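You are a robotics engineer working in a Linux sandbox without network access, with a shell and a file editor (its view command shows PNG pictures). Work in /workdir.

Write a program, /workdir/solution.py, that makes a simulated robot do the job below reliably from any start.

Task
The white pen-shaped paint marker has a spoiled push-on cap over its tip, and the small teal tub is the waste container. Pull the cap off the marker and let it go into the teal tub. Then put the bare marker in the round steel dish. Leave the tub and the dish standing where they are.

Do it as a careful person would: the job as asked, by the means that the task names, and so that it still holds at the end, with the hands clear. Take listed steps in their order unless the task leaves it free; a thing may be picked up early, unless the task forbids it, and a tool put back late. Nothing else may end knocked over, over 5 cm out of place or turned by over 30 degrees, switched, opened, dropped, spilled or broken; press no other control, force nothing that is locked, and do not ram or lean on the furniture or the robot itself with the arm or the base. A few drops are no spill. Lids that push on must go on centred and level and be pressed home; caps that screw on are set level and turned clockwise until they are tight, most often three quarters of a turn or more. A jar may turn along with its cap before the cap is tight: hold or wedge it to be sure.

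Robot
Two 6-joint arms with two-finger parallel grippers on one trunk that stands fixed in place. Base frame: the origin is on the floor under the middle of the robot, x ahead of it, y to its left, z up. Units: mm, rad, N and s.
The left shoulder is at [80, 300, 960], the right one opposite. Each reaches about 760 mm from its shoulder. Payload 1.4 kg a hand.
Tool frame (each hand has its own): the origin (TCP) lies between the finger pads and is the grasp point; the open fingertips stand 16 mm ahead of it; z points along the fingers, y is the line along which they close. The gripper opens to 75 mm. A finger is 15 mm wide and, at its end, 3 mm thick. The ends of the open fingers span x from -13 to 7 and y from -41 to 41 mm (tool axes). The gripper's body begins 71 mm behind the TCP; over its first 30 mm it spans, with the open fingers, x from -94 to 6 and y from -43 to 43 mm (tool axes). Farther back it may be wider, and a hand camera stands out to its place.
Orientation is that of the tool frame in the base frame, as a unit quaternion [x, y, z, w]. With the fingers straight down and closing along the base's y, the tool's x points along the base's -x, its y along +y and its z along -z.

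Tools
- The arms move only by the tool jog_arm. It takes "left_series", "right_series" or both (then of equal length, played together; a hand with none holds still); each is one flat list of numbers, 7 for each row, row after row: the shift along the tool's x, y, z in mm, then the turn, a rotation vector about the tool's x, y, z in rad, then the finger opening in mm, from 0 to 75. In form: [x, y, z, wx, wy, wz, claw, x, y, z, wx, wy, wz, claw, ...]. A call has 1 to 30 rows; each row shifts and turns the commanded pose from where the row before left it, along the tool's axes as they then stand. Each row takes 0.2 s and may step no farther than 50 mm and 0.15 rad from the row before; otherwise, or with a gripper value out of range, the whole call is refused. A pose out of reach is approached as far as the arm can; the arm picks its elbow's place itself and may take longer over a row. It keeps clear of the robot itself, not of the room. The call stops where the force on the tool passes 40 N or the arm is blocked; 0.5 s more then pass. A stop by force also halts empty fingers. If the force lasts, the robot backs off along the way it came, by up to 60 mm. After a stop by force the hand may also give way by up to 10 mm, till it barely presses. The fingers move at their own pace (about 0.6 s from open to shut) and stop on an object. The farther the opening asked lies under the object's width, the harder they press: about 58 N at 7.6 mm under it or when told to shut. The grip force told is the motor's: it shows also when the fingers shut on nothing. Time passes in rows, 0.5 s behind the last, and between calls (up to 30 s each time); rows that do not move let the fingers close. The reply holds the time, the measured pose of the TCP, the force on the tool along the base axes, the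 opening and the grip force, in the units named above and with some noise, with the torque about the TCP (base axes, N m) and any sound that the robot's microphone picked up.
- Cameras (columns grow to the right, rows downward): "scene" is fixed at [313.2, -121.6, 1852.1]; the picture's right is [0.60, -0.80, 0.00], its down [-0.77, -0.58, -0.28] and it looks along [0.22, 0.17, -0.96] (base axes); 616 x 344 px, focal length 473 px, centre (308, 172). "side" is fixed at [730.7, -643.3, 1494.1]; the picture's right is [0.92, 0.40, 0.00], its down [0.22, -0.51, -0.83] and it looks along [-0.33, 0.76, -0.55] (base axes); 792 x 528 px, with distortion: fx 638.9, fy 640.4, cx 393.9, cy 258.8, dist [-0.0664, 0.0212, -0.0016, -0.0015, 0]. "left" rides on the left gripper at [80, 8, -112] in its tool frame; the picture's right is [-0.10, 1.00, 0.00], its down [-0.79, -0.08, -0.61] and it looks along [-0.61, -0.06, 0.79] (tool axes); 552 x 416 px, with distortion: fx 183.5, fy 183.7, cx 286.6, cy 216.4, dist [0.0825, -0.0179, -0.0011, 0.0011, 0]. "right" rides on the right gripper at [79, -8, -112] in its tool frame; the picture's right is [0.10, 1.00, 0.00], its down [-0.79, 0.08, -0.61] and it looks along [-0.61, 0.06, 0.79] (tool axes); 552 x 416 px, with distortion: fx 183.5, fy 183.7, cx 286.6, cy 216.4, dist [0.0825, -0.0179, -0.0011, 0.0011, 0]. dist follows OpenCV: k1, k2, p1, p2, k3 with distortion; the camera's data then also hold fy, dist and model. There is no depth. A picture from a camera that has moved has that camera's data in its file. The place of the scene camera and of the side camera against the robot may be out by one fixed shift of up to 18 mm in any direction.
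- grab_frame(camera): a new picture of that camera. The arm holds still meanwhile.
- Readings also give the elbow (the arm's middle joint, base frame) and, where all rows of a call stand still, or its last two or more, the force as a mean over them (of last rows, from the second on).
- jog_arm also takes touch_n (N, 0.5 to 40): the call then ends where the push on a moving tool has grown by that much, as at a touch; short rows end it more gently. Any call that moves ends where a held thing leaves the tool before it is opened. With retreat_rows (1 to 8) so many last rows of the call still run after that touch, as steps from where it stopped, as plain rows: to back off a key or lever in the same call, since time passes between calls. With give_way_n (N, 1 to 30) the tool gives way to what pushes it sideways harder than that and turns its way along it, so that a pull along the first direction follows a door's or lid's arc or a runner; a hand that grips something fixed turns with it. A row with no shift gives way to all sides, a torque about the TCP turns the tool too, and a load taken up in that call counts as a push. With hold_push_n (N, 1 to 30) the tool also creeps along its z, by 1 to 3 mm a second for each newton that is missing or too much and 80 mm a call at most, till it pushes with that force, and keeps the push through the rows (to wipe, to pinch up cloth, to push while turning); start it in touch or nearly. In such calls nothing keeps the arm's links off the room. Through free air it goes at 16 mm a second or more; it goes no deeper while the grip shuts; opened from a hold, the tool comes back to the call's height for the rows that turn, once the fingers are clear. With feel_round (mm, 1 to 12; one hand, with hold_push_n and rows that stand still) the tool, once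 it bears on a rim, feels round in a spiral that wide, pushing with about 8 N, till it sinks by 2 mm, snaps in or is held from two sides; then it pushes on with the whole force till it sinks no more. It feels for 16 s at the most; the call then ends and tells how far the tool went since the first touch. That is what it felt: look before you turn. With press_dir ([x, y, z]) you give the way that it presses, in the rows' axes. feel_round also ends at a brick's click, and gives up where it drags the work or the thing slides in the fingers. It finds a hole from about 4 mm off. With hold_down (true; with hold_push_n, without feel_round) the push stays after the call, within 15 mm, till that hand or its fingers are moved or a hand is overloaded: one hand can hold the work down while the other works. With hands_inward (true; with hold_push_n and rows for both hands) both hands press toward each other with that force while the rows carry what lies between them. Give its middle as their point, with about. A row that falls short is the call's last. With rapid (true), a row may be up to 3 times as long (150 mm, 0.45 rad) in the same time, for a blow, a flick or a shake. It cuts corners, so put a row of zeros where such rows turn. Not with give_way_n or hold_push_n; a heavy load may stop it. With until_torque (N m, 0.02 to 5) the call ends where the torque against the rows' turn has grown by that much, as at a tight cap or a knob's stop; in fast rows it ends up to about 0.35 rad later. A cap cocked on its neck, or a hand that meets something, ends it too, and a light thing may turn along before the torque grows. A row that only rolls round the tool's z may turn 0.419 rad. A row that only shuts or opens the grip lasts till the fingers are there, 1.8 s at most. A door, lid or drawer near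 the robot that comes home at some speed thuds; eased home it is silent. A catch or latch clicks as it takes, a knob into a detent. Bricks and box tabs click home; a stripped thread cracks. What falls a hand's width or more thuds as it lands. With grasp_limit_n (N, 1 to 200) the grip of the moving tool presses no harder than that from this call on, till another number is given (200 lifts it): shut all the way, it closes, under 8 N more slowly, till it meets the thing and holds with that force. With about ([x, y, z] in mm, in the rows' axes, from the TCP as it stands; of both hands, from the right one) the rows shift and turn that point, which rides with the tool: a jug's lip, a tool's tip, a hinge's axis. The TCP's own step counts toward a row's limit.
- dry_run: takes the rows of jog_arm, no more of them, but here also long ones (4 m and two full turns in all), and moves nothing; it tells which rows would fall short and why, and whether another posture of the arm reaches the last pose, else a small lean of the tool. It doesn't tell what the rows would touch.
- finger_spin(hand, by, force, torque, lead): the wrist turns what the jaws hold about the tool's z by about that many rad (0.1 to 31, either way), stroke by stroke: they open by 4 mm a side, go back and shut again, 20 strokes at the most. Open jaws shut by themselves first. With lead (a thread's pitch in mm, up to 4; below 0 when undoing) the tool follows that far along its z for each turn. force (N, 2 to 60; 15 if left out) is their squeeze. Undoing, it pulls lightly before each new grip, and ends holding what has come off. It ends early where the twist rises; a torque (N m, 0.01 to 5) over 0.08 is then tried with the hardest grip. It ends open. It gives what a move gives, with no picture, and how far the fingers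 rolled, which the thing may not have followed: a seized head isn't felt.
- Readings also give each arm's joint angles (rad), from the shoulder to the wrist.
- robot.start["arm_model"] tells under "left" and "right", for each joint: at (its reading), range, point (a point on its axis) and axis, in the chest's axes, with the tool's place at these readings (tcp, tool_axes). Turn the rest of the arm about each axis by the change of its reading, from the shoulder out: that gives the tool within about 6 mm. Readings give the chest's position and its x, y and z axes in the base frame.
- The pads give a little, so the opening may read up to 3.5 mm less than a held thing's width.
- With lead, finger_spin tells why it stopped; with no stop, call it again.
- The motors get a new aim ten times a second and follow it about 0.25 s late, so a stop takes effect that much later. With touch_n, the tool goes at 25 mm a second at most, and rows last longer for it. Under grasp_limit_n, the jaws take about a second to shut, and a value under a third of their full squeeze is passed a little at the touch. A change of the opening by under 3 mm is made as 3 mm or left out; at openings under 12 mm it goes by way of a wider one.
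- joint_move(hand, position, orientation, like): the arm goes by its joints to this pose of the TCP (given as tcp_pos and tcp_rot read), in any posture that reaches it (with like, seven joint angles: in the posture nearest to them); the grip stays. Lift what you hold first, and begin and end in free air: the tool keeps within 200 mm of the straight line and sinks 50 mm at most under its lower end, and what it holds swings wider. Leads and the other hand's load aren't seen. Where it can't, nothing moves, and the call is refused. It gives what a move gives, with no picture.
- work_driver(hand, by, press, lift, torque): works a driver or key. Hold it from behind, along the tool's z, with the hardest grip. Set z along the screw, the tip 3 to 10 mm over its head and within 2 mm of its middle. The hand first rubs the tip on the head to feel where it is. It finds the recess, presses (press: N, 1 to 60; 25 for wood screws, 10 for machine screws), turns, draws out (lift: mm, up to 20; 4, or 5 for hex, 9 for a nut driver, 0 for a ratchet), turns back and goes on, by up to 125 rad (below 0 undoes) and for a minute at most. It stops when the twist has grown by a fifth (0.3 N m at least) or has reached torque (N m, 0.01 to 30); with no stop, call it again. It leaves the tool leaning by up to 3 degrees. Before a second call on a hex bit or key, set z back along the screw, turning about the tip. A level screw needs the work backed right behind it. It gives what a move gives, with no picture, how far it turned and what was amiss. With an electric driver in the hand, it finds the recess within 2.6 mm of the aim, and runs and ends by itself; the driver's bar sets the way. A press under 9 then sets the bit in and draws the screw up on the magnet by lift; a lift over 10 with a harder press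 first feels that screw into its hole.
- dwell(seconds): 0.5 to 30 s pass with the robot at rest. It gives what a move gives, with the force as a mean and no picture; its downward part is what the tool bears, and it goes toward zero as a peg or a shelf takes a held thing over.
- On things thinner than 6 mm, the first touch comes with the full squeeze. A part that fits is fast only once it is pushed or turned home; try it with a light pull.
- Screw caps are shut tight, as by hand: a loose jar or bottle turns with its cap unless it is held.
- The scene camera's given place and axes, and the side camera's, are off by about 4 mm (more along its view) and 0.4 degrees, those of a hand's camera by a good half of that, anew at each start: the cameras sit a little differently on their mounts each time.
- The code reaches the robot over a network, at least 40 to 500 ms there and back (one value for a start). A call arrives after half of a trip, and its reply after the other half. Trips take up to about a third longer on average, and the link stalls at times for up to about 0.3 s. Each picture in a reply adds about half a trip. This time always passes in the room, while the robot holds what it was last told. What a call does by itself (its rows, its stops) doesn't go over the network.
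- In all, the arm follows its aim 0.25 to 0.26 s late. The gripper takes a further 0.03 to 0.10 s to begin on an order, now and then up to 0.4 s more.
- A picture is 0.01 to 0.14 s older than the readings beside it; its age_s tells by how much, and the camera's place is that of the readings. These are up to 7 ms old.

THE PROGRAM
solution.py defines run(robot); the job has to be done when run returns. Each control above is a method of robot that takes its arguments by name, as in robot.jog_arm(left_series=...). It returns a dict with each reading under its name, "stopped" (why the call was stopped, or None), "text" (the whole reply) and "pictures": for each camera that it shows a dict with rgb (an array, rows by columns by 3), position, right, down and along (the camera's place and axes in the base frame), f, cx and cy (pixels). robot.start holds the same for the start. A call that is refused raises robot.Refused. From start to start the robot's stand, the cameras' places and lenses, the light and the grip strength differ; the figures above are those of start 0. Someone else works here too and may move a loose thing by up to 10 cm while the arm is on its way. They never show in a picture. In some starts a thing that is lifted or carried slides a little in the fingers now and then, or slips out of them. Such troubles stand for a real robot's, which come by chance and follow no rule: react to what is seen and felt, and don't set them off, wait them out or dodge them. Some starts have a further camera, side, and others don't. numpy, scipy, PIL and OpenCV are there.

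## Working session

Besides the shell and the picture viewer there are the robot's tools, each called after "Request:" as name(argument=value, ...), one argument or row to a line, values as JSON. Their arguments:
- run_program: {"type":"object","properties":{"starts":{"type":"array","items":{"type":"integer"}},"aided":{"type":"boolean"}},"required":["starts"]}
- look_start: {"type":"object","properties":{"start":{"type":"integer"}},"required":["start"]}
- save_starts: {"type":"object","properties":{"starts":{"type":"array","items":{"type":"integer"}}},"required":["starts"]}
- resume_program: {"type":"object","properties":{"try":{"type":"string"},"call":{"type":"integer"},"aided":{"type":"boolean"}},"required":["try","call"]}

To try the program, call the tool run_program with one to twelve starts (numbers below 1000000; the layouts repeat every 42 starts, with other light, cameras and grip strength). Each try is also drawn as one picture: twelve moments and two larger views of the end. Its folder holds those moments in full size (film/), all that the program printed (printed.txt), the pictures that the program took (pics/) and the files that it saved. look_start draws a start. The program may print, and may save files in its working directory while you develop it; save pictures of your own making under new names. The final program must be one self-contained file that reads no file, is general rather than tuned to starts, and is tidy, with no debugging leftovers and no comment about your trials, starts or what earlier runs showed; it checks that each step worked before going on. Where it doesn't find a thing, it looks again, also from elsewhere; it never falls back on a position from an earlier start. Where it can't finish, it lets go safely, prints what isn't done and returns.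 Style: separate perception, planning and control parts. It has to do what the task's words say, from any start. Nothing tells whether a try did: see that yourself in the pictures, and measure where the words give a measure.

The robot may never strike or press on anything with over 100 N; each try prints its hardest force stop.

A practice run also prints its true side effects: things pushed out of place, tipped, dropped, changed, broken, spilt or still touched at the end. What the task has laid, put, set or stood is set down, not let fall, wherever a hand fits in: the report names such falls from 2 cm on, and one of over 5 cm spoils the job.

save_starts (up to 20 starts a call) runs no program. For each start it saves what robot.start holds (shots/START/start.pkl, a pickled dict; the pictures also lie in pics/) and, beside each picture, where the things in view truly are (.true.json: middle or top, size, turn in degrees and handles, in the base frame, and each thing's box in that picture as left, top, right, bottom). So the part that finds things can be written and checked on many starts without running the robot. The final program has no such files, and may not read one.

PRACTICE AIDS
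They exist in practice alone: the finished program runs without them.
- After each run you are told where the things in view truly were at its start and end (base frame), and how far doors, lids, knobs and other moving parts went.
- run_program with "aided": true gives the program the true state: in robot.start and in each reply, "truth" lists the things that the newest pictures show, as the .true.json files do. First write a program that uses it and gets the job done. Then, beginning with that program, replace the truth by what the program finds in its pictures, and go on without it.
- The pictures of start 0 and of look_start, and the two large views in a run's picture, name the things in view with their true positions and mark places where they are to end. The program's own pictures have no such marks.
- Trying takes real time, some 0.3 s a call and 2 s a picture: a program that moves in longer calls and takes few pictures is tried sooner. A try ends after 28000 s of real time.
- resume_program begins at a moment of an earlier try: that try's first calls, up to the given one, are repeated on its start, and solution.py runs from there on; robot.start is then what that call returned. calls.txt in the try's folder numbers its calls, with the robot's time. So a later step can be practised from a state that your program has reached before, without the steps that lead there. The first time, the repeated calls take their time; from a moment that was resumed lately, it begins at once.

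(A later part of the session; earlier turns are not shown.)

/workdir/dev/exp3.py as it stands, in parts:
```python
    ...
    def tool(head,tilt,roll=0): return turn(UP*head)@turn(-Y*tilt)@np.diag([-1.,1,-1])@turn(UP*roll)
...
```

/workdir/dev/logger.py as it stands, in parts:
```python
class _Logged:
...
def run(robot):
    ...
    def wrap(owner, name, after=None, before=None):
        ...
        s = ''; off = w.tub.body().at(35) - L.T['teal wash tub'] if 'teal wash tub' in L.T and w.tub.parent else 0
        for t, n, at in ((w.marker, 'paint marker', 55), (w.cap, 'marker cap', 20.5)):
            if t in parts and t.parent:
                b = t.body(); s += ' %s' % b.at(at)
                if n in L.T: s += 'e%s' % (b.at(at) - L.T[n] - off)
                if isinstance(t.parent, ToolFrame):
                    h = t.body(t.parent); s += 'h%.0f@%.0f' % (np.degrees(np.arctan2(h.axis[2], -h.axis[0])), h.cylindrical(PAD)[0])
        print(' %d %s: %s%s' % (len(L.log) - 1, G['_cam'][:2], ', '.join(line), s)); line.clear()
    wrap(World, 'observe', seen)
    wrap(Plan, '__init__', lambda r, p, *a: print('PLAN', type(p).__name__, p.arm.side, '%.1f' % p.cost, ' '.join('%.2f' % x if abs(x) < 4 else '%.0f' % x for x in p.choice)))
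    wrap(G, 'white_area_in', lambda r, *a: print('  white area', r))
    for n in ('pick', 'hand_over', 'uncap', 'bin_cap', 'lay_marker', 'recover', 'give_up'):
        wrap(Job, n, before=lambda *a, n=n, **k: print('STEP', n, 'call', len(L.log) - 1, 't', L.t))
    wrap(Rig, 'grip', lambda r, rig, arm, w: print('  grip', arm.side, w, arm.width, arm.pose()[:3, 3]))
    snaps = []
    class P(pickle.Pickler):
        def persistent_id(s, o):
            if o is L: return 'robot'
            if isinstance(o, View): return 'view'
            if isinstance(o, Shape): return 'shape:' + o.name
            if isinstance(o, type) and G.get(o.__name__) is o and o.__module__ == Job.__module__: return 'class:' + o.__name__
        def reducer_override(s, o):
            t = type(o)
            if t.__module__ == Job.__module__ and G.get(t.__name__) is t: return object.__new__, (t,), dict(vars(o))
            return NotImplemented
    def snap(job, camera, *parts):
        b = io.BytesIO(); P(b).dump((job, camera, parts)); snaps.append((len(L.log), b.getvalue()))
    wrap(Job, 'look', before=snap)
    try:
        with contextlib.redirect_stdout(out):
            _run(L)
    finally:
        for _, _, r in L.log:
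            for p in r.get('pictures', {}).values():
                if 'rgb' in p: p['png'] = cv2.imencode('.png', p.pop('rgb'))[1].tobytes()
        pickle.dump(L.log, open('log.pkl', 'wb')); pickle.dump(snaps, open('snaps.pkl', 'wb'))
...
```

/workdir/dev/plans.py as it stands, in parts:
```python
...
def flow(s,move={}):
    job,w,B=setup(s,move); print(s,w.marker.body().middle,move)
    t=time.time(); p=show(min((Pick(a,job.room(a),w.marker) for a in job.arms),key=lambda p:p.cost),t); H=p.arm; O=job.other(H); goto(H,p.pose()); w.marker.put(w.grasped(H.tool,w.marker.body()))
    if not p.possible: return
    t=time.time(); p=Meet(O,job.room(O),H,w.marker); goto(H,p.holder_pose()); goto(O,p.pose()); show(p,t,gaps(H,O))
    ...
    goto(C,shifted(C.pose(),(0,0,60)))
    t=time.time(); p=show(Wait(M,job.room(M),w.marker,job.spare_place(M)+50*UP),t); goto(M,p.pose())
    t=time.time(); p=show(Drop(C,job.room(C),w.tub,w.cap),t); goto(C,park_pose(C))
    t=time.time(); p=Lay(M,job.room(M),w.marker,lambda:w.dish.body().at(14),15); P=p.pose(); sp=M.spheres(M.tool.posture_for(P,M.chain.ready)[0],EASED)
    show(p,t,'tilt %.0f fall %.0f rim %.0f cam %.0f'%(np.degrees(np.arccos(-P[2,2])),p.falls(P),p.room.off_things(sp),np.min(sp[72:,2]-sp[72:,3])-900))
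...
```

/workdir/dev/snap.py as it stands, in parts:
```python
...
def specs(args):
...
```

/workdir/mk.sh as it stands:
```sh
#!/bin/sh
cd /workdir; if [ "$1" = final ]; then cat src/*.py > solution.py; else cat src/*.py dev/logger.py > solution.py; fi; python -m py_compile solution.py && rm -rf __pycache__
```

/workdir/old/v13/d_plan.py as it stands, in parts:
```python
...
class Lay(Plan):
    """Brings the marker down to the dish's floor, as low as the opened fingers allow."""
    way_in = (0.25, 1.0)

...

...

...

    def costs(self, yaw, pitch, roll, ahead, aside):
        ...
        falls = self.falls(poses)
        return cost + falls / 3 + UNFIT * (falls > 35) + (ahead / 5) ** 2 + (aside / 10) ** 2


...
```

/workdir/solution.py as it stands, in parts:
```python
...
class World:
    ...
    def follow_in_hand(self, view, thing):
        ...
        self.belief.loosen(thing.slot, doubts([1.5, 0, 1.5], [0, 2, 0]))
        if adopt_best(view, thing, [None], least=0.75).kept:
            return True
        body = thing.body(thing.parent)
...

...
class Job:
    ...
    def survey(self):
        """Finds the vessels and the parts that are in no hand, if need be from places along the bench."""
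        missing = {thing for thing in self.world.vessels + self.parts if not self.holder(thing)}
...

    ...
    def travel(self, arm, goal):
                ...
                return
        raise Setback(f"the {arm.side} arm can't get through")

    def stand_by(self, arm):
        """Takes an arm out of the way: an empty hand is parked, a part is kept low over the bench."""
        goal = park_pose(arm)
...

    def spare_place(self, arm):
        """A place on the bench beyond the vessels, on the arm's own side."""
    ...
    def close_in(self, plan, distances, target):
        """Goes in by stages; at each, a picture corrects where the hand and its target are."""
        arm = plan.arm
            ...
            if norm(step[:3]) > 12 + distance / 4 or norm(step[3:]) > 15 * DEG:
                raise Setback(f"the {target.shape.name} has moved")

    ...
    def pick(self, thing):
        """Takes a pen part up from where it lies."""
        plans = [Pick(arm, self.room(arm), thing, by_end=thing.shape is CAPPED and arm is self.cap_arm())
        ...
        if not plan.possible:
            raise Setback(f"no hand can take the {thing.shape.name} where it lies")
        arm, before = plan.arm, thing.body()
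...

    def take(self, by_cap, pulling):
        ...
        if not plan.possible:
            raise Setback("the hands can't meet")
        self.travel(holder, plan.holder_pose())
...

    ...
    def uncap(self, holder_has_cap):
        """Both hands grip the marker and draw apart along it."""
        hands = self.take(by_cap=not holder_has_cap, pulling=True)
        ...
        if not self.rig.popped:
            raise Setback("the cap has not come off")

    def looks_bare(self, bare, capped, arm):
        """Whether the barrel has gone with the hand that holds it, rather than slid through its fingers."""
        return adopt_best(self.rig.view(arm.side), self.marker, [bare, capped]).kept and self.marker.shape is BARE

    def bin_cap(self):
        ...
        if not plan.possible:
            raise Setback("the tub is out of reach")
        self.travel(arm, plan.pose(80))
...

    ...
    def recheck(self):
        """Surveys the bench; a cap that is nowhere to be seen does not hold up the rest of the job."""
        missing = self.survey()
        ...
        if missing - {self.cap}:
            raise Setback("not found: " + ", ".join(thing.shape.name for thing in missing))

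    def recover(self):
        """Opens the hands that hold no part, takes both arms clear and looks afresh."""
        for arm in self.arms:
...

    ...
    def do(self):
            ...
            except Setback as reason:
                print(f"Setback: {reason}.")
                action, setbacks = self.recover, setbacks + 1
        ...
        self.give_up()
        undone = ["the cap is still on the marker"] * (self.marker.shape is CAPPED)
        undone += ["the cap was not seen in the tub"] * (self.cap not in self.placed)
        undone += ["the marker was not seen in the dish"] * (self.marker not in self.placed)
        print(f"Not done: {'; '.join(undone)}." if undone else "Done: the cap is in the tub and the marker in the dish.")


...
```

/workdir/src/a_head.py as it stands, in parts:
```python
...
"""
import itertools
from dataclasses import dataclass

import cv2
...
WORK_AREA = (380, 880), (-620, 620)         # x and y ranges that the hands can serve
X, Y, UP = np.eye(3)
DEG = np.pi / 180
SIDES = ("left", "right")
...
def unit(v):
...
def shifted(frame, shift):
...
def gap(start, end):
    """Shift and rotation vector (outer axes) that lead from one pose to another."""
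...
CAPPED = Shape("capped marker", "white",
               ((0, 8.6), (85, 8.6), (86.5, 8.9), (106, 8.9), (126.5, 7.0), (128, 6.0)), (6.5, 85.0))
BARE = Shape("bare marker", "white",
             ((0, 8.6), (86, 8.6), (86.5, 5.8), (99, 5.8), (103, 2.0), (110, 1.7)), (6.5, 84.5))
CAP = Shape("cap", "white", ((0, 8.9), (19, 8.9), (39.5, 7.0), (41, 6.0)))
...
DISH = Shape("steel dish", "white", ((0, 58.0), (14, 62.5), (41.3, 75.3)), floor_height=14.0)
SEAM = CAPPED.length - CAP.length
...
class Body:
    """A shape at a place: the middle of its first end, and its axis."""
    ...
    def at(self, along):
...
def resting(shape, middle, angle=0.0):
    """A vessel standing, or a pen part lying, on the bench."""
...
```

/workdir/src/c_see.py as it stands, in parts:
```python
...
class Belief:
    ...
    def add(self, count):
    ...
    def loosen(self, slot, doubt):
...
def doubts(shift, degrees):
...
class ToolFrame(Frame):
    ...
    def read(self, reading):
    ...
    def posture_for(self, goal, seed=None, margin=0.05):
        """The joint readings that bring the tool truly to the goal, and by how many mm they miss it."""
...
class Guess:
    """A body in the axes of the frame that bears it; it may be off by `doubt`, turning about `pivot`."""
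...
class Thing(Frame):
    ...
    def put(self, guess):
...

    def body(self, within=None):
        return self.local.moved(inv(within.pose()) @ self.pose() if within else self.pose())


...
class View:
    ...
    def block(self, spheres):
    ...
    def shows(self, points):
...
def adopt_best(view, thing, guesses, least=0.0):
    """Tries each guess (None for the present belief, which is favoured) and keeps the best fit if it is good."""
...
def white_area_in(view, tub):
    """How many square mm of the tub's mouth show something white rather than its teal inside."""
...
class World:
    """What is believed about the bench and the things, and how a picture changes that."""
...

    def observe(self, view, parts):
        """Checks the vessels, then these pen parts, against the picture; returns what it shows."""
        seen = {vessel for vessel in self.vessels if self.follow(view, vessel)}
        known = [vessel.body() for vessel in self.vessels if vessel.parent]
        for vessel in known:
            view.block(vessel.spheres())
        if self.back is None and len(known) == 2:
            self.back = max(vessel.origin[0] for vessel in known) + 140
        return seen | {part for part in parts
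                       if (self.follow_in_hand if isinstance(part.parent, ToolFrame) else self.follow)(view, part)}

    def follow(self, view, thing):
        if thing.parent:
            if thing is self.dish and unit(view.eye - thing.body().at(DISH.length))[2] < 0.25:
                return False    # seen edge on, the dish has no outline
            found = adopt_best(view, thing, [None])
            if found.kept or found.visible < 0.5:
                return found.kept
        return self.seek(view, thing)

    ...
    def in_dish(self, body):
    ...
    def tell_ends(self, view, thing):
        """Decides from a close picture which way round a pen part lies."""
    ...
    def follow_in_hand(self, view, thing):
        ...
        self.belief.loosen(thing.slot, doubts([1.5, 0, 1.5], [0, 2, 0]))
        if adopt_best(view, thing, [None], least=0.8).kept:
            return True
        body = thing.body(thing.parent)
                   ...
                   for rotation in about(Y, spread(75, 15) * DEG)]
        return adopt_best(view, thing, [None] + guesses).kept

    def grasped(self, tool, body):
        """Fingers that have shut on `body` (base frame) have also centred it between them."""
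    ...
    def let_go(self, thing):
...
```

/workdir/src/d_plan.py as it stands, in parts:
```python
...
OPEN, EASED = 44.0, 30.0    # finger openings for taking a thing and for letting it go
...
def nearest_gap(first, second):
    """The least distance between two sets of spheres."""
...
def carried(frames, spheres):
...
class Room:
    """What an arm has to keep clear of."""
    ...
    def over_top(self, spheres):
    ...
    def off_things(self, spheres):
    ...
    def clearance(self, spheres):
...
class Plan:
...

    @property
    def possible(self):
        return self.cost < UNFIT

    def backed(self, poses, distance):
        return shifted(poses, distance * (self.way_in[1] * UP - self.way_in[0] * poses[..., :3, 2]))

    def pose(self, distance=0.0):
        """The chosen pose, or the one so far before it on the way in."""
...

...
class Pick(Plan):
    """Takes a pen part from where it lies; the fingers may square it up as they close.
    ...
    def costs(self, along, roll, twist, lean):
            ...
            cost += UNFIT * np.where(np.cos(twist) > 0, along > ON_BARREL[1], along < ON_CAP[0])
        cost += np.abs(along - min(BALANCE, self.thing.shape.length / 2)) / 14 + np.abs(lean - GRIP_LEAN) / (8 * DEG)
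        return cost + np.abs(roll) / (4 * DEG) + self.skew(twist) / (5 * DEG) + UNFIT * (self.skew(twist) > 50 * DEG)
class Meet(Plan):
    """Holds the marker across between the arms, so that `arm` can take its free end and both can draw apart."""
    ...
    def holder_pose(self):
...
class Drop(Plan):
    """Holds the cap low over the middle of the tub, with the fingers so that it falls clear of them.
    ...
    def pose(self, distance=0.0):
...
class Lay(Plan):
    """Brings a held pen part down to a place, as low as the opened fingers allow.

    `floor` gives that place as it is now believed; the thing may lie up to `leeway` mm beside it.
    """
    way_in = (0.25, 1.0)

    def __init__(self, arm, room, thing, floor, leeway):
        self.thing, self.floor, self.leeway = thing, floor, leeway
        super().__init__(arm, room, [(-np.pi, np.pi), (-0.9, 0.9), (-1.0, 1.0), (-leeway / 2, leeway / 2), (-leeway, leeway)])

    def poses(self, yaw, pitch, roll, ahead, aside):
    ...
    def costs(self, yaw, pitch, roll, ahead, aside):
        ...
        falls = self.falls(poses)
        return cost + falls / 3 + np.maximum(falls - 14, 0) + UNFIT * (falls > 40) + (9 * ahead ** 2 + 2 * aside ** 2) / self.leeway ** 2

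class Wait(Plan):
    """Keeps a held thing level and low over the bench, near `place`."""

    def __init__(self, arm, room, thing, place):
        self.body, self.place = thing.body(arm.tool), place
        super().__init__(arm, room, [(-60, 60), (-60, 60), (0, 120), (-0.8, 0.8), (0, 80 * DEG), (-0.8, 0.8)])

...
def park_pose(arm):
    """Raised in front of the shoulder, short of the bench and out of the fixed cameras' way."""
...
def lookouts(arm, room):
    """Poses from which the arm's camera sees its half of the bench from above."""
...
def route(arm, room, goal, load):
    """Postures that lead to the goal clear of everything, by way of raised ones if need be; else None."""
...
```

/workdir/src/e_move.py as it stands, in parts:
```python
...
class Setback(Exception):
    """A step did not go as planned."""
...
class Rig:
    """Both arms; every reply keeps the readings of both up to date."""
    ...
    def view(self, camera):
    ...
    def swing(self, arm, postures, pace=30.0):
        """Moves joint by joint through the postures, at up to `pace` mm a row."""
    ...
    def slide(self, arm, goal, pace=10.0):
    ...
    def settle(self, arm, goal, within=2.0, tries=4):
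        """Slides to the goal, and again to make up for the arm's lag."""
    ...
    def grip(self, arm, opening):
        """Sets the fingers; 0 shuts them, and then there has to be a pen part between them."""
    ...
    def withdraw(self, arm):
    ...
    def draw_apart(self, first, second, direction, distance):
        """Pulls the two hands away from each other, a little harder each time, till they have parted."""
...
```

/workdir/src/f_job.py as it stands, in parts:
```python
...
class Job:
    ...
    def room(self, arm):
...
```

```bash
cd /workdir && python - <<'EOF'
p='src/d_plan.py'; s=open(p).read()
s=s.replace("self.thing.shape.length / 2)) / 14 +","self.thing.shape.length / 2)) / 9 +")
s+='''

def headroom(arm, room, load):
    """How far the hand can sink from where it is, before it or its load touches anything."""
    spheres, depths = np.vstack([arm.spheres(), carried(arm.pose(), load)]), np.arange(0, 400, 2.0)
    free = room.clearance(carried(pose(position=-np.outer(depths, UP)), spheres)) > 0
    return depths[np.argmin(free)]
'''
open(p,'w').write(s)

p='src/c_see.py'; s=open(p).read()
old=s[s.index('    def observe(self, view, parts):'):s.index('    def follow(self, view, thing):')]
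new='''    def observe(self, view, parts):
        """Checks the vessels, then these pen parts, against the picture; returns what it shows."""
        seen = {vessel for vessel in self.vessels if self.follow(view, vessel)}
        known = [vessel.body() for vessel in self.vessels if vessel.parent]
        if self.back is None and len(known) == 2:
            self.back = max(vessel.origin[0] for vessel in known) + 140
        if self.cap in parts and not self.cap.held and self.tub in seen and white_area_in(view, self.tub.body()) > 40:
            self.cap.put(Guess(self.tub, resting(CAP, self.tub.body(self.tub).origin), doubts(0, 0), np.zeros(3)))
            seen.add(self.cap)
        for vessel in known:
            view.block(vessel.spheres())
        for part in sorted((self.marker, self.cap), key=lambda each: not each.held):
            if part in parts and part not in seen and (self.follow_in_hand if part.held else self.follow)(view, part):
                seen.add(part)
            if part.held or part in seen:
                view.block(part.body().spheres() + [0, 0, 0, 6])    # it is not to be taken for the other part
        return seen

'''
s=s.replace(old,new)
s=s.replace('''    def body(self, within=None):''','''    @property
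    def held(self):
        return isinstance(self.parent, ToolFrame)

    def body(self, within=None):''')
s=s.replace('''        if adopt_best(view, thing, [None], least=0.8).kept:
            return True''','''        if adopt_best(view, thing, [None], least=0.75).kept:
            return True''')
s=s.replace('''        return adopt_best(view, thing, [None] + guesses).kept
''','''        return adopt_best(view, thing, [None] + guesses, least=0.7).kept or adopt_best(view, thing, [None]).kept
''')
open(p,'w').write(s)
EOF
grep -n "tell_ends" -B1 -A5 src/c_see.py | head -20
```

```text
463-
464:    def tell_ends(self, view, thing):
465-        """Decides from a close picture which way round a pen part lies."""
466-        body = thing.body(self.bench)
467-        adopt_best(view, thing, [self.sighted(body), self.sighted(body.reversed())])
468-
469-    def follow_in_hand(self, view, thing):
```

```bash
cd /workdir && python - <<'EOF'
p='src/c_see.py'; s=open(p).read()
old=s[s.index('    def observe(self, view, parts):'):s.index('    def follow(self, view, thing):')]
new='''    def see_vessels(self, view):
        """Checks the vessels against the picture; returns those that it shows."""
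        seen = {vessel for vessel in self.vessels if self.follow(view, vessel)}
        known = [vessel.body() for vessel in self.vessels if vessel.parent]
        for vessel in known:
            view.block(vessel.spheres())
        if self.back is None and len(known) == 2:
            self.back = max(vessel.origin[0] for vessel in known) + 140
        return seen

    def see_parts(self, view, parts):
        """Likewise for these pen parts; one that is accounted for is not taken for the other."""
        seen = set()
        for part in sorted((self.marker, self.cap), key=lambda each: not each.held):
            if part in parts and (self.follow_in_hand if part.held else self.follow)(view, part):
                seen.add(part)
            if part.held or part in seen:
                view.block(part.body().spheres() + [0, 0, 0, 6])
        return seen

'''
s=s.replace(old,new)
open(p,'w').write(s)
EOF
cat > src/f_job.py <<'EOF'


# ======================================================================================
# The job
# ======================================================================================

class Job:
    MOST_STEPS, MOST_SETBACKS = 40, 10

    def __init__(self, robot):
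        self.world = World()
        self.rig = Rig(robot, self.world.belief)
        self.arms = list(self.rig.arms.values())
        self.marker, self.cap = self.world.marker, self.world.cap
        self.parts = [self.marker]      # the pen parts that still have to be dealt with
        self.placed = set()             # those that were seen where they belong
        self.view = None

    # ---- what is where

    def holder(self, thing):
        return next((arm for arm in self.arms if thing.parent is arm.tool), None)

    def load(self, arm):
        return next((part for part in self.parts if part.parent is arm.tool), None)

    def other(self, arm):
        return self.arms[arm is self.arms[0]]

    def load_spheres(self, arm):
        return self.load(arm).body(arm.tool).spheres() if self.load(arm) else np.zeros((0, 4))

    def room(self, arm):
        other = self.other(arm)
        others = np.vstack([other.spheres(), carried(other.pose(), self.load_spheres(other))])
        vessels = [vessel.body() for vessel in self.world.vessels if vessel.parent]
        return Room(self.world.top, self.world.back or WORK_AREA[0][1] - 130, vessels, others)

    def look(self, camera, *parts):
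        """Takes a picture, looks for the vessels and these parts in it, and returns what it shows."""
        self.view = self.rig.view(camera)
        return self.world.see_vessels(self.view) | self.world.see_parts(self.view, parts)

    def survey(self):
        """Finds the vessels and the parts that are in no hand, if need be from places along the bench."""
        missing = {thing for thing in self.world.vessels + self.parts if not thing.held}
        stations = [(camera, None) for camera in [*self.rig.fixed, *SIDES]]
        stations += [(arm.side, goal) for arm in self.arms if not self.load(arm) for goal in lookouts(arm, self.room(arm))]
        for camera, goal in stations:
            if goal is not None:
                if not missing:
                    break
                self.stand_by(self.other(self.rig.arms[camera]))
                self.travel(self.rig.arms[camera], goal)
            missing -= self.take_stock(camera)
        for arm in self.arms:
            self.stand_by(arm)
        return missing

    def take_stock(self, camera):
        """Looks for all that lies about, and strikes off the parts that are in their vessels."""
        world = self.world
        self.view = view = self.rig.view(camera)
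        seen = world.see_vessels(view)
        if self.cap in self.parts and not self.cap.held and world.tub in seen and white_area_in(view, world.tub.body()) > 40:
            self.strike_off(self.cap)
        seen |= world.see_parts(view, [part for part in self.parts if not part.held])
        if self.parts == [self.marker] and self.marker in seen and self.marker.shape is BARE and world.in_dish(self.marker.body()):
            self.strike_off(self.marker)
        return seen | self.placed

    def strike_off(self, part):
        self.parts.remove(part)
        self.placed.add(part)

    # ---- moving

    def travel(self, arm, goal):
        self.rig.withdraw(arm)
        for _ in range(2):
            postures = route(arm, self.room(arm), goal, self.load_spheres(arm) + [0, 0, 0, 10])
            if postures and self.rig.swing(arm, postures):
                return
        raise Setback(f"the {arm.side} arm can't get through")

    def stand_by(self, arm):
        """Takes an arm out of the way: an empty hand is parked, a part is kept low over the bench."""
        goal = park_pose(arm)
        if self.load(arm):
            plan = Wait(arm, self.room(arm), self.load(arm))
            goal = plan.pose() if plan.possible else goal
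        if norm(gap(arm.pose(), goal)[:3]) > 45:
            self.travel(arm, goal)

    def close_in(self, plan, distances, target):
        """Goes in by stages; at each, a picture corrects where the hand and its target are."""
        arm, sightings = plan.arm, []
        self.travel(arm, plan.pose(distances[0]))
        for distance in distances:
            if sightings:
                arm.way_out = plan.backed(plan.pose(), 80)[:3, 3] - plan.pose()[:3, 3]
                self.rig.settle(arm, plan.pose(distance), within=2 + distance / 15)
            before = plan.pose()
            sightings.append(target in self.look(arm.side, *{target} & set(self.parts)))
            step = gap(before, plan.pose())
            if norm(step[:3]) > 12 + distance / 4 or norm(step[3:]) > 15 * DEG:
                raise Setback(f"the {target.shape.name} has moved")
            if not any(sightings[-2:]) and len(sightings) > 1:
                raise Setback(f"the {arm.side} camera does not show the {target.shape.name}")

    def release(self, arm, thing):
        self.rig.grip(arm, EASED)
        self.world.let_go(thing)
        self.rig.withdraw(arm)

    # ---- the steps

    def pick(self, thing):
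        """Takes a pen part up from where it lies."""
        plan = min((Pick(arm, self.room(arm), thing) for arm in self.arms if not self.load(arm)), key=lambda each: each.cost)
        if not plan.possible:
            raise Setback(f"no hand can take the {thing.shape.name} where it lies")
        arm, before = plan.arm, thing.body()
        arm.opening = plan.opening
        self.travel(arm, plan.pose(130))
        self.look("scene", thing)
        if thing not in self.look(arm.side, thing):
            raise Setback(f"the {arm.side} camera does not show the {thing.shape.name}")
        self.world.tell_ends(self.view, thing)
        if norm(thing.body().origin - before.origin) > 20 or thing.body().axis @ before.axis < 0.97:
            return
        self.close_in(plan, (80, 45, 14), thing)
        self.rig.settle(arm, plan.pose(), within=3, tries=2)
        self.rig.slide(arm, shifted(plan.pose(), -8 * UP))
        self.rig.grip(arm, 0)
        thing.put(self.world.grasped(arm.tool, thing.body()))
        self.rig.withdraw(arm)
        self.look(arm.side, thing)

    def meet(self):
        """The free hand grips the free end of the marker; returns the hands at the barrel and at the cap."""
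        holder = self.holder(self.marker)
        taker = self.other(holder)
        self.stand_by(taker)
        plan = Meet(taker, self.room(taker), holder, self.marker)
        if not plan.possible:
            raise Setback("the hands can't meet")
        self.travel(holder, plan.holder_pose())
        self.look(holder.side, self.marker)
        taker.opening = OPEN
        self.close_in(plan, (110, 45, 15), self.marker)
        self.rig.settle(taker, plan.pose())
        self.rig.grip(taker, 0)
        return (holder, taker) if plan.by_cap else (taker, holder)

    def uncap(self):
        """Both hands grip the marker and draw apart along it."""
        barrel_hand, cap_hand = hands = self.meet()
        whole = self.marker.body()
        barrel = self.world.grasped(barrel_hand.tool, Body(BARE, whole.origin, whole.axis))
        cap = self.world.grasped(cap_hand.tool, Body(CAP, whole.at(SEAM), whole.axis))
        still_on = {arm: self.world.grasped(arm.tool, whole) for arm in hands}
        self.rig.popped = False
        try:
            self.rig.draw_apart(barrel_hand, cap_hand, whole.axis, 50)
            if not self.rig.popped:
                self.rig.popped = self.looks_bare(barrel, still_on[cap_hand], barrel_hand)
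        finally:
            if self.rig.popped:
                self.marker.put(barrel), self.cap.put(cap)
                self.parts.append(self.cap)
                barrel_hand.way_out = cap_hand.way_out = None
            else:
                keeper = cap_hand if cap_hand.holding else barrel_hand
                self.marker.put(still_on[keeper])
                keeper.way_out, self.other(keeper).way_out = None, -90 * self.other(keeper).pose()[:3, 2]
        if not self.rig.popped:
            raise Setback("the cap has not come off")

    def looks_bare(self, bare, capped, arm):
        """Whether the barrel has gone with the hand that holds it, rather than slid through its fingers."""
        return adopt_best(self.rig.view(arm.side), self.marker, [bare, capped]).kept and self.marker.shape is BARE

    def bin_cap(self):
        arm, tub = self.holder(self.cap), self.world.tub
        self.stand_by(self.other(arm))
        self.look("scene")
        plan = Drop(arm, self.room(arm), tub, self.cap)
        if not plan.possible:
            raise Setback("the tub is out of reach")
        self.close_in(plan, (70, 20), tub)
        self.rig.settle(arm, plan.pose(), within=5, tries=3)
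        self.release(arm, self.cap)
        self.cap.parent = None
        self.stand_by(arm)
        self.recheck()

    def lay_marker(self):
        arm, dish = self.holder(self.marker), self.world.dish
        self.stand_by(self.other(arm))
        self.look(arm.side, self.marker)
        plan = Lay(arm, self.room(arm), self.marker, dish)
        if not plan.possible:
            raise Setback("the dish is out of reach")
        self.close_in(plan, (100, 70, 45), dish)
        self.rig.settle(arm, plan.pose(12), within=3)
        self.rig.settle(arm, plan.pose(1), within=2.5, tries=3)
        self.release(arm, self.marker)
        self.take_stock(arm.side)
        self.stand_by(arm)
        self.recheck()

    def recheck(self):
        """Surveys the bench; a cap that is nowhere to be seen does not hold up the rest of the job."""
        missing = self.survey()
        if self.cap in missing:
            self.parts.remove(self.cap)
        if missing - {self.cap}:
            raise Setback("not found: " + ", ".join(thing.shape.name for thing in missing))

    def recover(self):
        """Opens the hands that hold no part, takes both arms clear and looks afresh."""
        for arm in self.arms:
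            if self.load(arm) and not arm.holding:
                self.load(arm).parent = None
            if not self.load(arm):
                arm.opening = max(arm.opening, EASED)
            self.world.belief.loosen(arm.tool.slot, 1.0 * DEG)
        for arm in sorted(self.arms, key=lambda each: each.holding):
            self.rig.grip(arm, arm.opening)
            self.rig.withdraw(arm)
            self.stand_by(arm)
        self.recheck()

    def step(self):
        if self.cap in self.parts:
            return self.bin_cap() if self.cap.held else self.pick(self.cap)
        if not self.marker.held:
            return self.pick(self.marker)
        return self.lay_marker() if self.marker.shape is BARE else self.uncap()

    def put_away(self, arm):
        """Sets down on the bench whatever the hand still holds, and parks it."""
        for _ in range(2):
            with suppress(Setback):
                self.stand_by(arm)
            if not self.load(arm):
                return
            depth = headroom(arm, self.room(arm), self.load_spheres(arm))
            arm.way_out = 70 * UP
            with suppress(Setback):
                self.rig.settle(arm, shifted(arm.pose(), -depth * UP))
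            with suppress(Setback):
                self.release(arm, self.load(arm))

    def do(self):
        action, setbacks = self.recover, 0
        for _ in range(self.MOST_STEPS):
            try:
                action()
                action = self.step
            except Setback as reason:
                print(f"Setback: {reason}.")
                action, setbacks = self.recover, setbacks + 1
            if setbacks > self.MOST_SETBACKS or (not self.parts and action == self.step):
                break
        for arm in self.arms:
            self.put_away(arm)
        undone = ["the cap is still on the marker"] * (self.marker.shape is CAPPED)
        undone += ["the cap was not seen in the tub"] * (self.cap not in self.placed)
        undone += ["the marker was not seen in the dish"] * (self.marker not in self.placed)
        print(f"Not done: {'; '.join(undone)}." if undone else "Done: the cap is in the tub and the marker in the dish.")


def run(robot):
    Job(robot).do()
EOF
python - <<'EOF'
p='/workdir/src/a_head.py'; s=open(p).read()
s=s.replace("import itertools\n","import itertools\nfrom contextlib import suppress\n"); open(p,'w').write(s)
p='/workdir/src/d_plan.py'; s=open(p).read()
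s=s.replace('''    """Brings a held pen part down to a place, as low as the opened fingers allow.

    `floor` gives that place as it is now believed; the thing may lie up to `leeway` mm beside it.
    """''','''    """Brings the marker down to the dish's floor, as low as the opened fingers allow."""''')
s=s.replace('''    def __init__(self, arm, room, thing, floor, leeway):
        self.thing, self.floor, self.leeway = thing, floor, leeway
        super().__init__(arm, room, [(-np.pi, np.pi), (-0.9, 0.9), (-1.0, 1.0), (-leeway / 2, leeway / 2), (-leeway, leeway)])
''','''    def __init__(self, arm, room, thing, dish):
        self.thing, self.dish = thing, dish
        super().__init__(arm, room, [(-np.pi, np.pi), (-0.9, 0.9), (-1.0, 1.0), (-8, 8), (-15, 15)])

    def floor(self):
        return self.dish.body().at(DISH.floor_height)
''')
s=s.replace("(9 * ahead ** 2 + 2 * aside ** 2) / self.leeway ** 2","(ahead / 5) ** 2 + (aside / 10) ** 2")
s=s.replace('''    """Keeps a held thing level and low over the bench, near `place`."""

    def __init__(self, arm, room, thing, place):
        self.body, self.place = thing.body(arm.tool), place
''','''    """Keeps a held thing level and low over the bench, beside the vessels on the arm's own side."""

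    def __init__(self, arm, room, thing):
        side = np.sign(arm.chain.points[0, 1])
        outer = max(side * vessel.origin[1] + vessel.shape.radius for vessel in room.vessels)
        self.body, self.place = thing.body(arm.tool), np.array([room.back - 180, side * (outer + 75), room.top + 50])
''')
open(p,'w').write(s)
p='/workdir/dev/plans.py'; s=open(p).read()
s=s.replace(",job.spare_place(M)+50*UP","").replace("lambda:w.dish.body().at(14),15","w.dish"); open(p,'w').write(s)
p='/workdir/dev/logger.py'; s=open(p).read()
s=s.replace("wrap(World, 'observe', seen)","wrap(World, 'see_parts', seen)").replace("'hand_over', ","").replace("'give_up'","'put_away'")
s=s.replace("wrap(Job, 'look', before=snap)","wrap(Job, 'look', before=snap); wrap(Job, 'take_stock', before=lambda j, c: snap(j, c, *[p for p in j.parts if not p.held]))")
open(p,'w').write(s)
EOF
./mk.sh && python dev/plans.py 3
```

```text
3 [ 723.99 -202.69  908.7 ] {}
   Pick right 4.2 [30.56 -0.01  0.    0.8 ] J3 0.81 2.6s 
   Meet left 9.0 [ 625.63 -104.76 1003.81    1.74    0.17   -1.02   -0.09   -0.59] J3 1.03 7.8s 52 48
   Wait right 0.3 [-0.1  -0.26  0.    0.22  0.81 -0.01] J3 1.07 1.8s 
   Drop left 15.3 [-11.14  -0.34 130.07  -0.47   1.62  -0.64  -1.06] J3 0.65 6.2s 
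   Lay right 6.9 [ 0.55  0.17  0.01 -0.54  2.85] J3 0.79 1.5s tilt 55 fall 8 rim 8 cam 8
```

Request:
run_program(
  starts=[0,1,2,3,4],
  aided=true,
)

```text
start 0: the program ran to its end; ended at 123 s after 77 calls; force stops 0; side effects: none; picture: runs/015_start0/film.png
truly, at the start (base frame, mm): paint marker middle [615.0, -153.0, 909.0], turned -88.0 degrees; steel parts dish middle [560.0, 110.0, 921.0], turned -90.0 degrees; red screwdriver middle [590.0, -300.0, 906.0], turned -90.0 degrees; marker cap middle [667.0, -151.0, 909.0], turned -88.0 degrees; teal wash tub middle [620.0, -50.0, 935.0], turned -90.0 degrees; counting scale tare button middle [784.0, -505.0, 919.0], slid to -0.0 (shut 0.0, open 2.0)
truly, at the end (base frame, mm): paint marker middle [562.0, 113.0, 923.0], turned -49.0 degrees; steel parts dish middle [560.0, 110.0, 921.0], turned -90.0 degrees; red screwdriver middle [590.0, -300.0, 906.0], turned -90.0 degrees; teal wash tub middle [620.0, -50.0, 935.0], turned -90.0 degrees; marker cap middle [643.0, -48.0, 924.0], turned -23.0 degrees
truly, parts that move: counting scale tare button slides from 0 (shut) to 2 (open) mm: -0 at the start, -0 to -0 on the way, -0 at the end
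Done: the cap is in the tub and the marker in the dish.

start 1: the program ran to its end; ended at 167 s after 111 calls; force stops 0; side effects: none; picture: runs/015_start1/film.png
truly, at the start (base frame, mm): paint marker middle [665.0, -153.0, 909.0], turned -88.0 degrees; steel parts dish middle [610.0, 110.0, 921.0], turned -90.0 degrees; red screwdriver middle [640.0, -300.0, 906.0], turned -90.0 degrees; marker cap middle [717.0, -151.0, 909.0], turned -88.0 degrees; teal wash tub middle [670.0, -50.0, 935.0], turned -90.0 degrees
truly, at the end (base frame, mm): paint marker middle [610.0, 115.0, 923.0], turned -55.0 degrees; steel parts dish middle [610.0, 110.0, 921.0], turned -90.0 degrees; red screwdriver middle [640.0, -300.0, 906.0], turned -90.0 degrees; teal wash tub middle [669.0, -50.0, 935.0], turned -90.0 degrees; marker cap middle [663.0, -31.0, 913.0], turned 68.0 degrees
truly, parts that move: counting scale tare button slides from 0 (shut) to 2 (open) mm: -0 at the start, -0 to -0 on the way, -0 at the end
Setback: the right arm can't get through. | Setback: the right arm can't get through. | Setback: the right arm can't get through. | Setback: the right arm can't get through. | Setback: the right arm can't get through. | Done: the cap is in the tub and the marker in the dish.

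start 2: the program ran to its end; ended at 113 s after 75 calls; force stops 0; side effects: none; picture: runs/015_start2/film.png
truly, at the start (base frame, mm): paint marker middle [665.0, -253.0, 909.0], turned -88.0 degrees; steel parts dish middle [610.0, 10.0, 921.0], turned -90.0 degrees; red screwdriver middle [640.0, -400.0, 906.0], turned -90.0 degrees; teal wash tub middle [670.0, -150.0, 935.0], turned -90.0 degrees; marker cap middle [717.0, -251.0, 909.0], turned -88.0 degrees
truly, at the end (base frame, mm): paint marker middle [613.0, 11.0, 923.0], turned -55.0 degrees; steel parts dish middle [610.0, 10.0, 921.0], turned -90.0 degrees; red screwdriver middle [640.0, -400.0, 906.0], turned -90.0 degrees; teal wash tub middle [669.0, -149.0, 935.0], turned -90.0 degrees; marker cap middle [669.0, -133.0, 913.0], turned 41.0 degrees
truly, parts that move: counting scale tare button slides from 0 (shut) to 2 (open) mm: -0 at the start, -0 to -0 on the way, -0 at the end
Done: the cap is in the tub and the marker in the dish.

start 3: the program ran to its end; ended at 136 s after 78 calls; force stops 0; side effects: none; picture: runs/015_start3/film.png
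truly, at the start (base frame, mm): paint marker middle [715.0, -203.0, 909.0], turned -88.0 degrees; steel parts dish middle [660.0, 60.0, 921.0], turned -90.0 degrees; red screwdriver middle [690.0, -350.0, 906.0], turned -90.0 degrees; teal wash tub middle [720.0, -100.0, 935.0], turned -90.0 degrees; marker cap middle [767.0, -201.0, 909.0], turned -88.0 degrees
truly, at the end (base frame, mm): paint marker middle [658.0, 65.0, 923.0], turned -61.0 degrees; steel parts dish middle [660.0, 60.0, 921.0], turned -90.0 degrees; red screwdriver middle [690.0, -350.0, 906.0], turned -90.0 degrees; teal wash tub middle [719.0, -100.0, 935.0], turned -90.0 degrees; marker cap middle [740.0, -104.0, 913.0], turned 2.0 degrees
truly, parts that move: counting scale tare button slides from 0 (shut) to 2 (open) mm: -0 at the start, -0 to -0 on the way, -0 at the end
Done: the cap is in the tub and the marker in the dish.

start 4: the program ran to its end; ended at 117 s after 77 calls; force stops 0; side effects: none; picture: runs/015_start4/film.png
truly, at the start (base frame, mm): paint marker middle [665.0, -203.0, 909.0], turned -88.0 degrees; steel parts dish middle [610.0, 60.0, 921.0], turned -90.0 degrees; red screwdriver middle [640.0, -350.0, 906.0], turned -90.0 degrees; marker cap middle [717.0, -201.0, 909.0], turned -88.0 degrees; teal wash tub middle [670.0, -100.0, 935.0], turned -90.0 degrees
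truly, at the end (base frame, mm): paint marker middle [608.0, 67.0, 923.0], turned -61.0 degrees; steel parts dish middle [610.0, 60.0, 921.0], turned -90.0 degrees; red screwdriver middle [640.0, -350.0, 906.0], turned -90.0 degrees; teal wash tub middle [670.0, -100.0, 935.0], turned -90.0 degrees; marker cap middle [677.0, -115.0, 913.0], turned -150.0 degrees
truly, parts that move: counting scale tare button slides from 0 (shut) to 2 (open) mm: -0 at the start, -0 to -0 on the way, -0 at the end
Done: the cap is in the tub and the marker in the dish.
```

```bash
cd /workdir && grep -n -B7 -m1 "Setback" runs/015_start1/out.txt | cut -c1-160; grep -E "PLAN|Setback" runs/015_start1/out.txt | cut -c1-100 | tail -22; echo; sed -n '/STEP uncap/,$p' runs/015_start3/out.txt | cut -c1-165
```

```text
35- 52 si: tub 0.83/0.5/0, dish 0.98/1.0/0
36- 53 le: tub 0.87/1.0/1, dish 0.96/1.0/0
37- 54 ri: tub 1.00/1.0/1
38-PLAN Wait right 0.2 -0.45 -0.03 2.00 -0.04 0.79 0.01
39-STEP lay_marker call 54 t 89.4
40- 55 ri: tub 1.00/1.0/0, bare 0.95/0.8/0 [ 615. -172.  952.]e[-2. -1.  1.]h46@52
41-PLAN Lay right 5.5 0.68 0.21 -0.05 -1.77 0.45
42:Setback: the right arm can't get through.
PLAN Wait right 0.2 -0.45 -0.03 2.00 -0.04 0.79 0.01
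PLAN Lay right 5.5 0.68 0.21 -0.05 -1.77 0.45
Setback: the right arm can't get through.
PLAN Wait right 0.3 -0.49 0.60 4 0.06 0.80 -0.01
PLAN Wait right 0.3 0.65 -0.27 6 0.03 0.79 0.01
PLAN Lay right 5.7 0.79 0.20 -0.12 0.11 -2.39
Setback: the right arm can't get through.
PLAN Wait right 0.3 -0.42 -0.38 3.57 0.05 0.79 -0.01
PLAN Wait right 0.3 -0.58 -0.46 2.99 -0.03 0.80 0.00
PLAN Lay right 5.5 0.63 0.20 0.02 -1.45 1.12
Setback: the right arm can't get through.
PLAN Wait right 0.3 0.08 0.65 3.44 -0.05 0.80 0.01
PLAN Wait right 0.3 -0.06 0.32 1.16 0.09 0.79 -0.01
PLAN Lay right 5.5 0.57 0.20 0.05 -1.58 -0.50
Setback: the right arm can't get through.
PLAN Wait right 0.3 -0.10 -0.62 4 -0.05 0.79 0.04
PLAN Wait right 0.3 -0.34 0.50 4 0.12 0.80 0.00
PLAN Lay right 5.5 0.72 0.20 -0.03 -1.41 -2.17
Setback: the right arm can't get through.
PLAN Wait right 0.3 -0.39 -0.25 2.77 0.02 0.79 -0.06
PLAN Wait right 0.3 -0.05 -0.29 3.56 -0.03 0.80 0.03
PLAN Lay right 5.6 0.62 0.21 0.00 -1.74 3.26

STEP uncap call 24 t 33.4
PLAN Meet left 9.0 629 -86 1009 1.58 0.09 -1.20 0.19 -0.54
 26 ri: tub 0.99/1.0/1, mk 0.90/0.7/1 [ 622. -137.  998.]e[ 0. -2. -1.]h49@32
 28 le: tub 0.94/1.0/1, dish 0.98/0.5/0, mk 0.99/0.7/1 [ 623. -134.  998.]e[ 2. -0. -1.]h49@31
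 30 le: tub 0.86/0.9/1, dish 0.94/0.3/0!, mk 0.97/0.8/1 [ 621. -133.  999.]e[-1.  1. -0.]h48@30
 33 le: tub 0.83/0.9/0, dish 0.88/0.2/0!, mk 0.94/0.8/0 [ 621. -133. 1000.]e[-1.  1.  0.]h48@30
  grip left 0 17.0 [ 617.  -85. 1007.]
  TEXT 42 ['heard: pop']
STEP bin_cap call 42 t 69.6
PLAN Wait right 0.2 0.19 -0.59 0.00 -0.04 0.83 0.03
 44 sc: tub 1.00/1.0/0, dish 0.97/0.7/1
PLAN Drop left 13.8 -9 5 135 -0.48 1.58 -0.36 -1.53
 46 le: tub 1.00/1.0/1, dish 1.00/0.2/0!
 49 le: tub 0.94/1.0/3, dish 0.21/0.0/0!
  TEXT 51 ['heard: thud']
  grip left 30.0 29.9 [ 704.  -94. 1030.]
  white area 722
 54 sc: tub 1.00/1.0/1, dish 0.98/1.0/1
 55 si: tub 0.54/0.4/0!, dish 0.99/1.0/0
 56 le: tub 0.85/1.0/0, dish 0.90/1.0/0
 57 ri: tub 1.00/1.0/0
PLAN Wait right 0.2 -0.11 0.77 0.77 0.06 0.83 0.03
STEP lay_marker call 57 t 103.0
 58 ri: tub 1.00/1.0/0, bare 0.97/0.7/2 [ 679. -228.  949.]e[-3. -0.  0.]h51@31
PLAN Lay right 5.8 0.50 0.07 -0.02 0.30 5
 60 ri: tub 1.00/1.0/0, dish 0.86/1.0/1
 63 ri: tub 0.99/0.5/2, dish 0.80/1.0/1
 67 ri: tub 1.00/0.6/1
  grip right 30.0 30.2 [623.  51. 931.]
 73 ri: tub 1.00/0.6/2, dish 0.85/1.0/1, bare 0.79/0.8/0 [652.  66. 923.]e[-0.  0. -0.]
 75 sc: tub 1.00/1.0/1, dish 0.98/1.0/0
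 76 si: tub 1.00/1.0/1, dish 0.99/1.0/0
 77 le: tub 0.84/1.0/0, dish 0.86/1.0/0
 78 ri: tub 1.00/1.0/2, dish 0.68/1.0/3
STEP put_away call 78 t 133.9
STEP put_away call 78 t 133.9
Done: the cap is in the tub and the marker in the dish.
```

View /workdir/runs/015_start3/film.png

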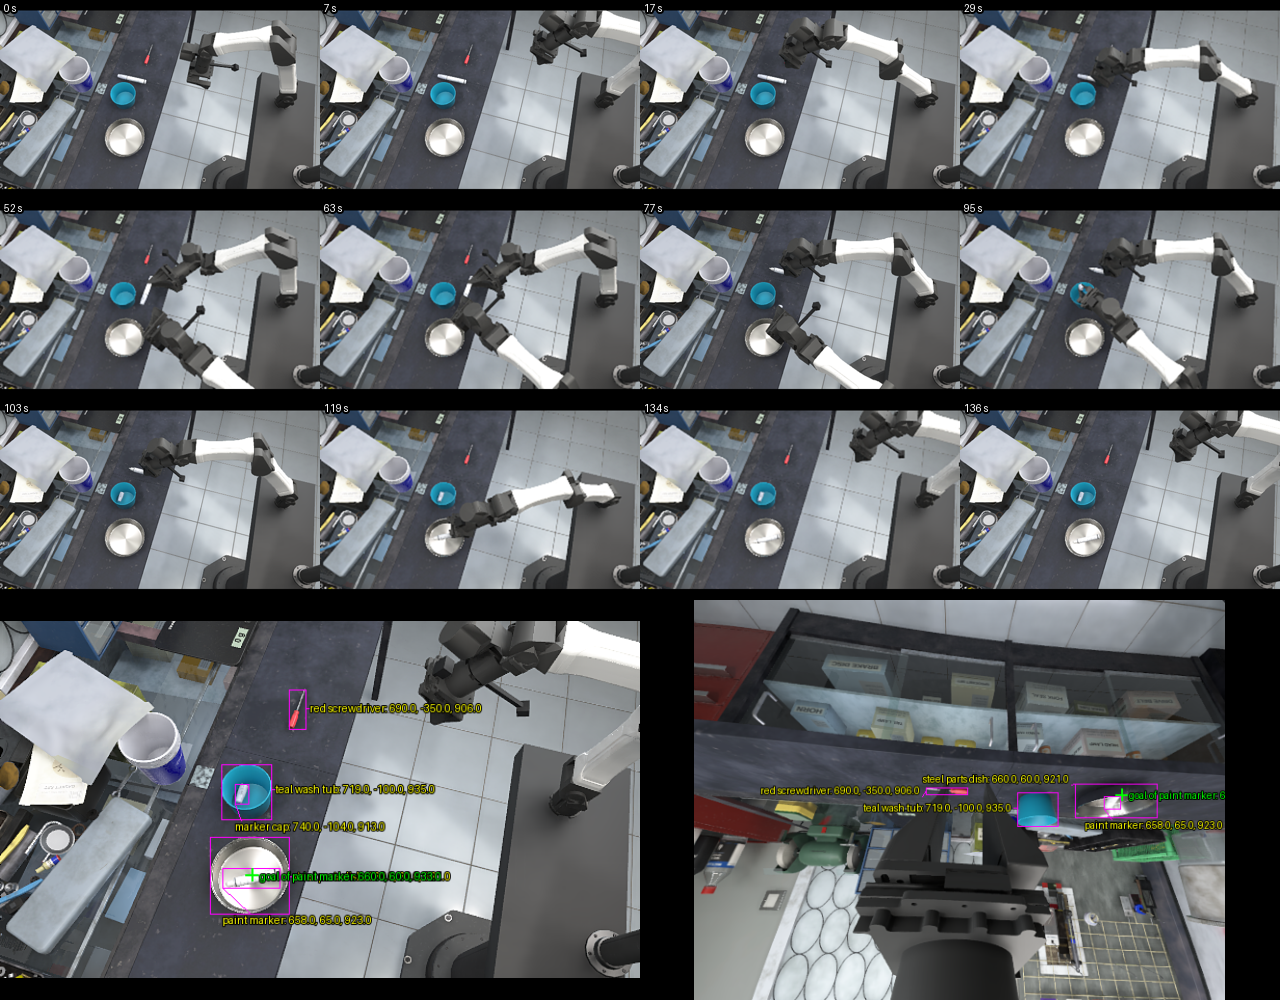

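```bash
cd /workdir && cat > dev/dbg.py <<'EOF'
exec(open('dev/snap.py').read())
for run,i,job,cam,parts,p,T in specs(['015_start1:55']):
    job.look(cam,*parts); arm=job.arms[1]; room=job.room(arm)
    plan=Lay(arm,room,job.marker,job.world.dish); plan.choice=np.array([0.68,0.21,-0.05,-1.77,0.45])
    goal=plan.pose(100); load=job.load_spheres(arm)+[0,0,0,10]
    start,end=arm.tool.angles,arm.tool.posture_for(goal,arm.chain.ready)[0]
    def raised(angles, height):
        frame = arm.tool.pose(angles)
        inward = unit((arm.chain.points[0] - frame[:3, 3]) * [1, 1, 0])
        return arm.tool.posture_for(shifted(frame, height * (UP + 0.5 * inward)), angles)[0]
    np.set_printoptions(precision=0)
    for f,l in ((0,0),(50, 0), (0, 50), (50, 50), (110, 50), (50, 110), (110, 110), (180, 180)):
        way=[raised(start,f),raised(end,l),end]
        angles = np.vstack([np.linspace(a, b, 8) for a, b in zip([start] + way, way)]); poses = arm.tool.pose(angles)
        sp=np.concatenate([arm.spheres(angles, max(arm.width, arm.opening)), carried(poses, load)], 1)
        print(f,l,room.clearance(sp))
    print(room.over_top(sp),room.off_things(sp),nearest_gap(sp,room.others),sep='\n')
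EOF
python dev/dbg.py
```

```text
0 0 [ 34.  34.  34.  34.  34.  34.  34.  34.  34.  16. -17. -16. -18.   9.   6.   5.   5.   5.   5.   5.   5.   5.   5.   5.]
50 0 [34. 42. 49. 56. 61. 64. 67. 71. 71. 35. 12.  7.  1. 19. 15.  5.  5.  5.  5.  5.  5.  5.  5.  5.]
0 50 [ 34.  34.  34.  34.  34.  34.  34.  34.  34.  16. -15.  -5.   3.  28.  47.  53.  53.  46.  40.  33.  26.  19.  12.   5.]
50 50 [34. 42. 49. 56. 61. 64. 67. 71. 71. 41. 26. 25. 27. 40. 55. 53. 53. 46. 40. 33. 26. 19. 12.  5.]
110 50 [ 34.  51.  61.  69.  79.  91. 104. 119. 119.  92.  74.  63.  56.  57.  64.  53.  53.  46.  40.  33.  26.  19.  12.   5.]
50 110 [34. 42. 49. 56. 61. 64. 67. 71. 71. 41. 21. 17. 19. 38. 38. 33. 33. 28. 24. 22. 19. 15. 10.  5.]
110 110 [ 34.  51.  61.  69.  79.  91. 104. 119. 119.  92.  71.  56.  49.  53.  49.  33.  33.  28.  24.  22.  19.  15.  10.   5.]
180 180 [ 34.  59.  70.  88. 110. 135. 161. 187. 187. 149. 115.  86.  70.  74.  45.  16.  16.  16.  14.  -8. -14.  -6.   1.   5.]
[ 34.  62.  89. 116. 142. 167. 191. 214. 214. 188. 161. 132. 103.  74.  45.  16.  16.  16.  18.  22.  27.  32.  39.  46.]
[ 57.  59.  70.  88. 110. 135. 161. 187. 187. 149. 115.  86.  70.  75.  61.  62.  62.  38.  14.  -8. -14.  -6.   1.   5.]
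[435. 436. 434. 430. 428. 426. 427. 429. 429. 400. 369. 335. 300. 267. 238. 205. 205. 202. 200. 198. 196. 194. 193. 191.]
```

```bash
cd /workdir && cat >> dev/dbg.py <<'EOF'
    np.set_printoptions(precision=2)
    print(arm.chain.limits.T, arm.chain.ready)
    for d in (0,40,70,100,130):
        g=plan.pose(d); q,m=arm.tool.posture_for(g,arm.chain.ready); sp=arm.spheres(q,17); print(d,q,m,g[:3,3],room.off_things(sp),room.over_top(sp), sp[np.argmin(sp[:,2]-sp[:,3])],np.argmin(sp[:,2]-sp[:,3]),len(sp))
EOF
python dev/dbg.py | tail -8
```

```text
[435. 436. 434. 430. 428. 426. 427. 429. 429. 400. 369. 335. 300. 267. 238. 205. 205. 202. 200. 198. 196. 194. 193. 191.]
[[-2.58 -1.54  0.34 -1.54  0.03 -2.06]
 [ 3.02  2.06  3.05  1.54  3.11  2.06]] [-0.01  0.62  1.13  0.54  1.58 -0.  ]
0 [ 0.65  1.01  0.79  0.32  1.58 -0.07] 0.028580660230184577 [596.27 110.29 935.07] 20.72659183073778 6.6825951497712595 [471.74  22.39 925.4   20.  ] 116 126
40 [ 0.65  0.98  0.68  0.47  1.58 -0.07] 0.00353528612774742 [589.46 105.28 980.42] 55.16027362129706 52.0444963680535 [464.95  17.39 970.76  20.  ] 116 126
70 [ 0.65  0.99  0.5   0.63  1.58 -0.07] 0.0074908616717207785 [ 584.35  101.53 1014.42] 80.91130886227334 86.04982393077273 [ 459.83   13.64 1004.77   20.  ] 116 126
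100 [ 0.65  1.08  0.39  0.85  1.58 -0.07] 60.85195192674278 [ 579.24   97.78 1048.43] 28.882775737404607 54.98723428725407 [562.58  97.95 956.21   2.5 ] 1 126
130 [ 0.65  0.88  0.39  0.9   1.58 -0.07] 219.4814220674606 [ 574.13   94.03 1082.44] 130.21685716537536 162.08475672396037 [ 421.09  -16.12 1080.8    20.  ] 116 126
```

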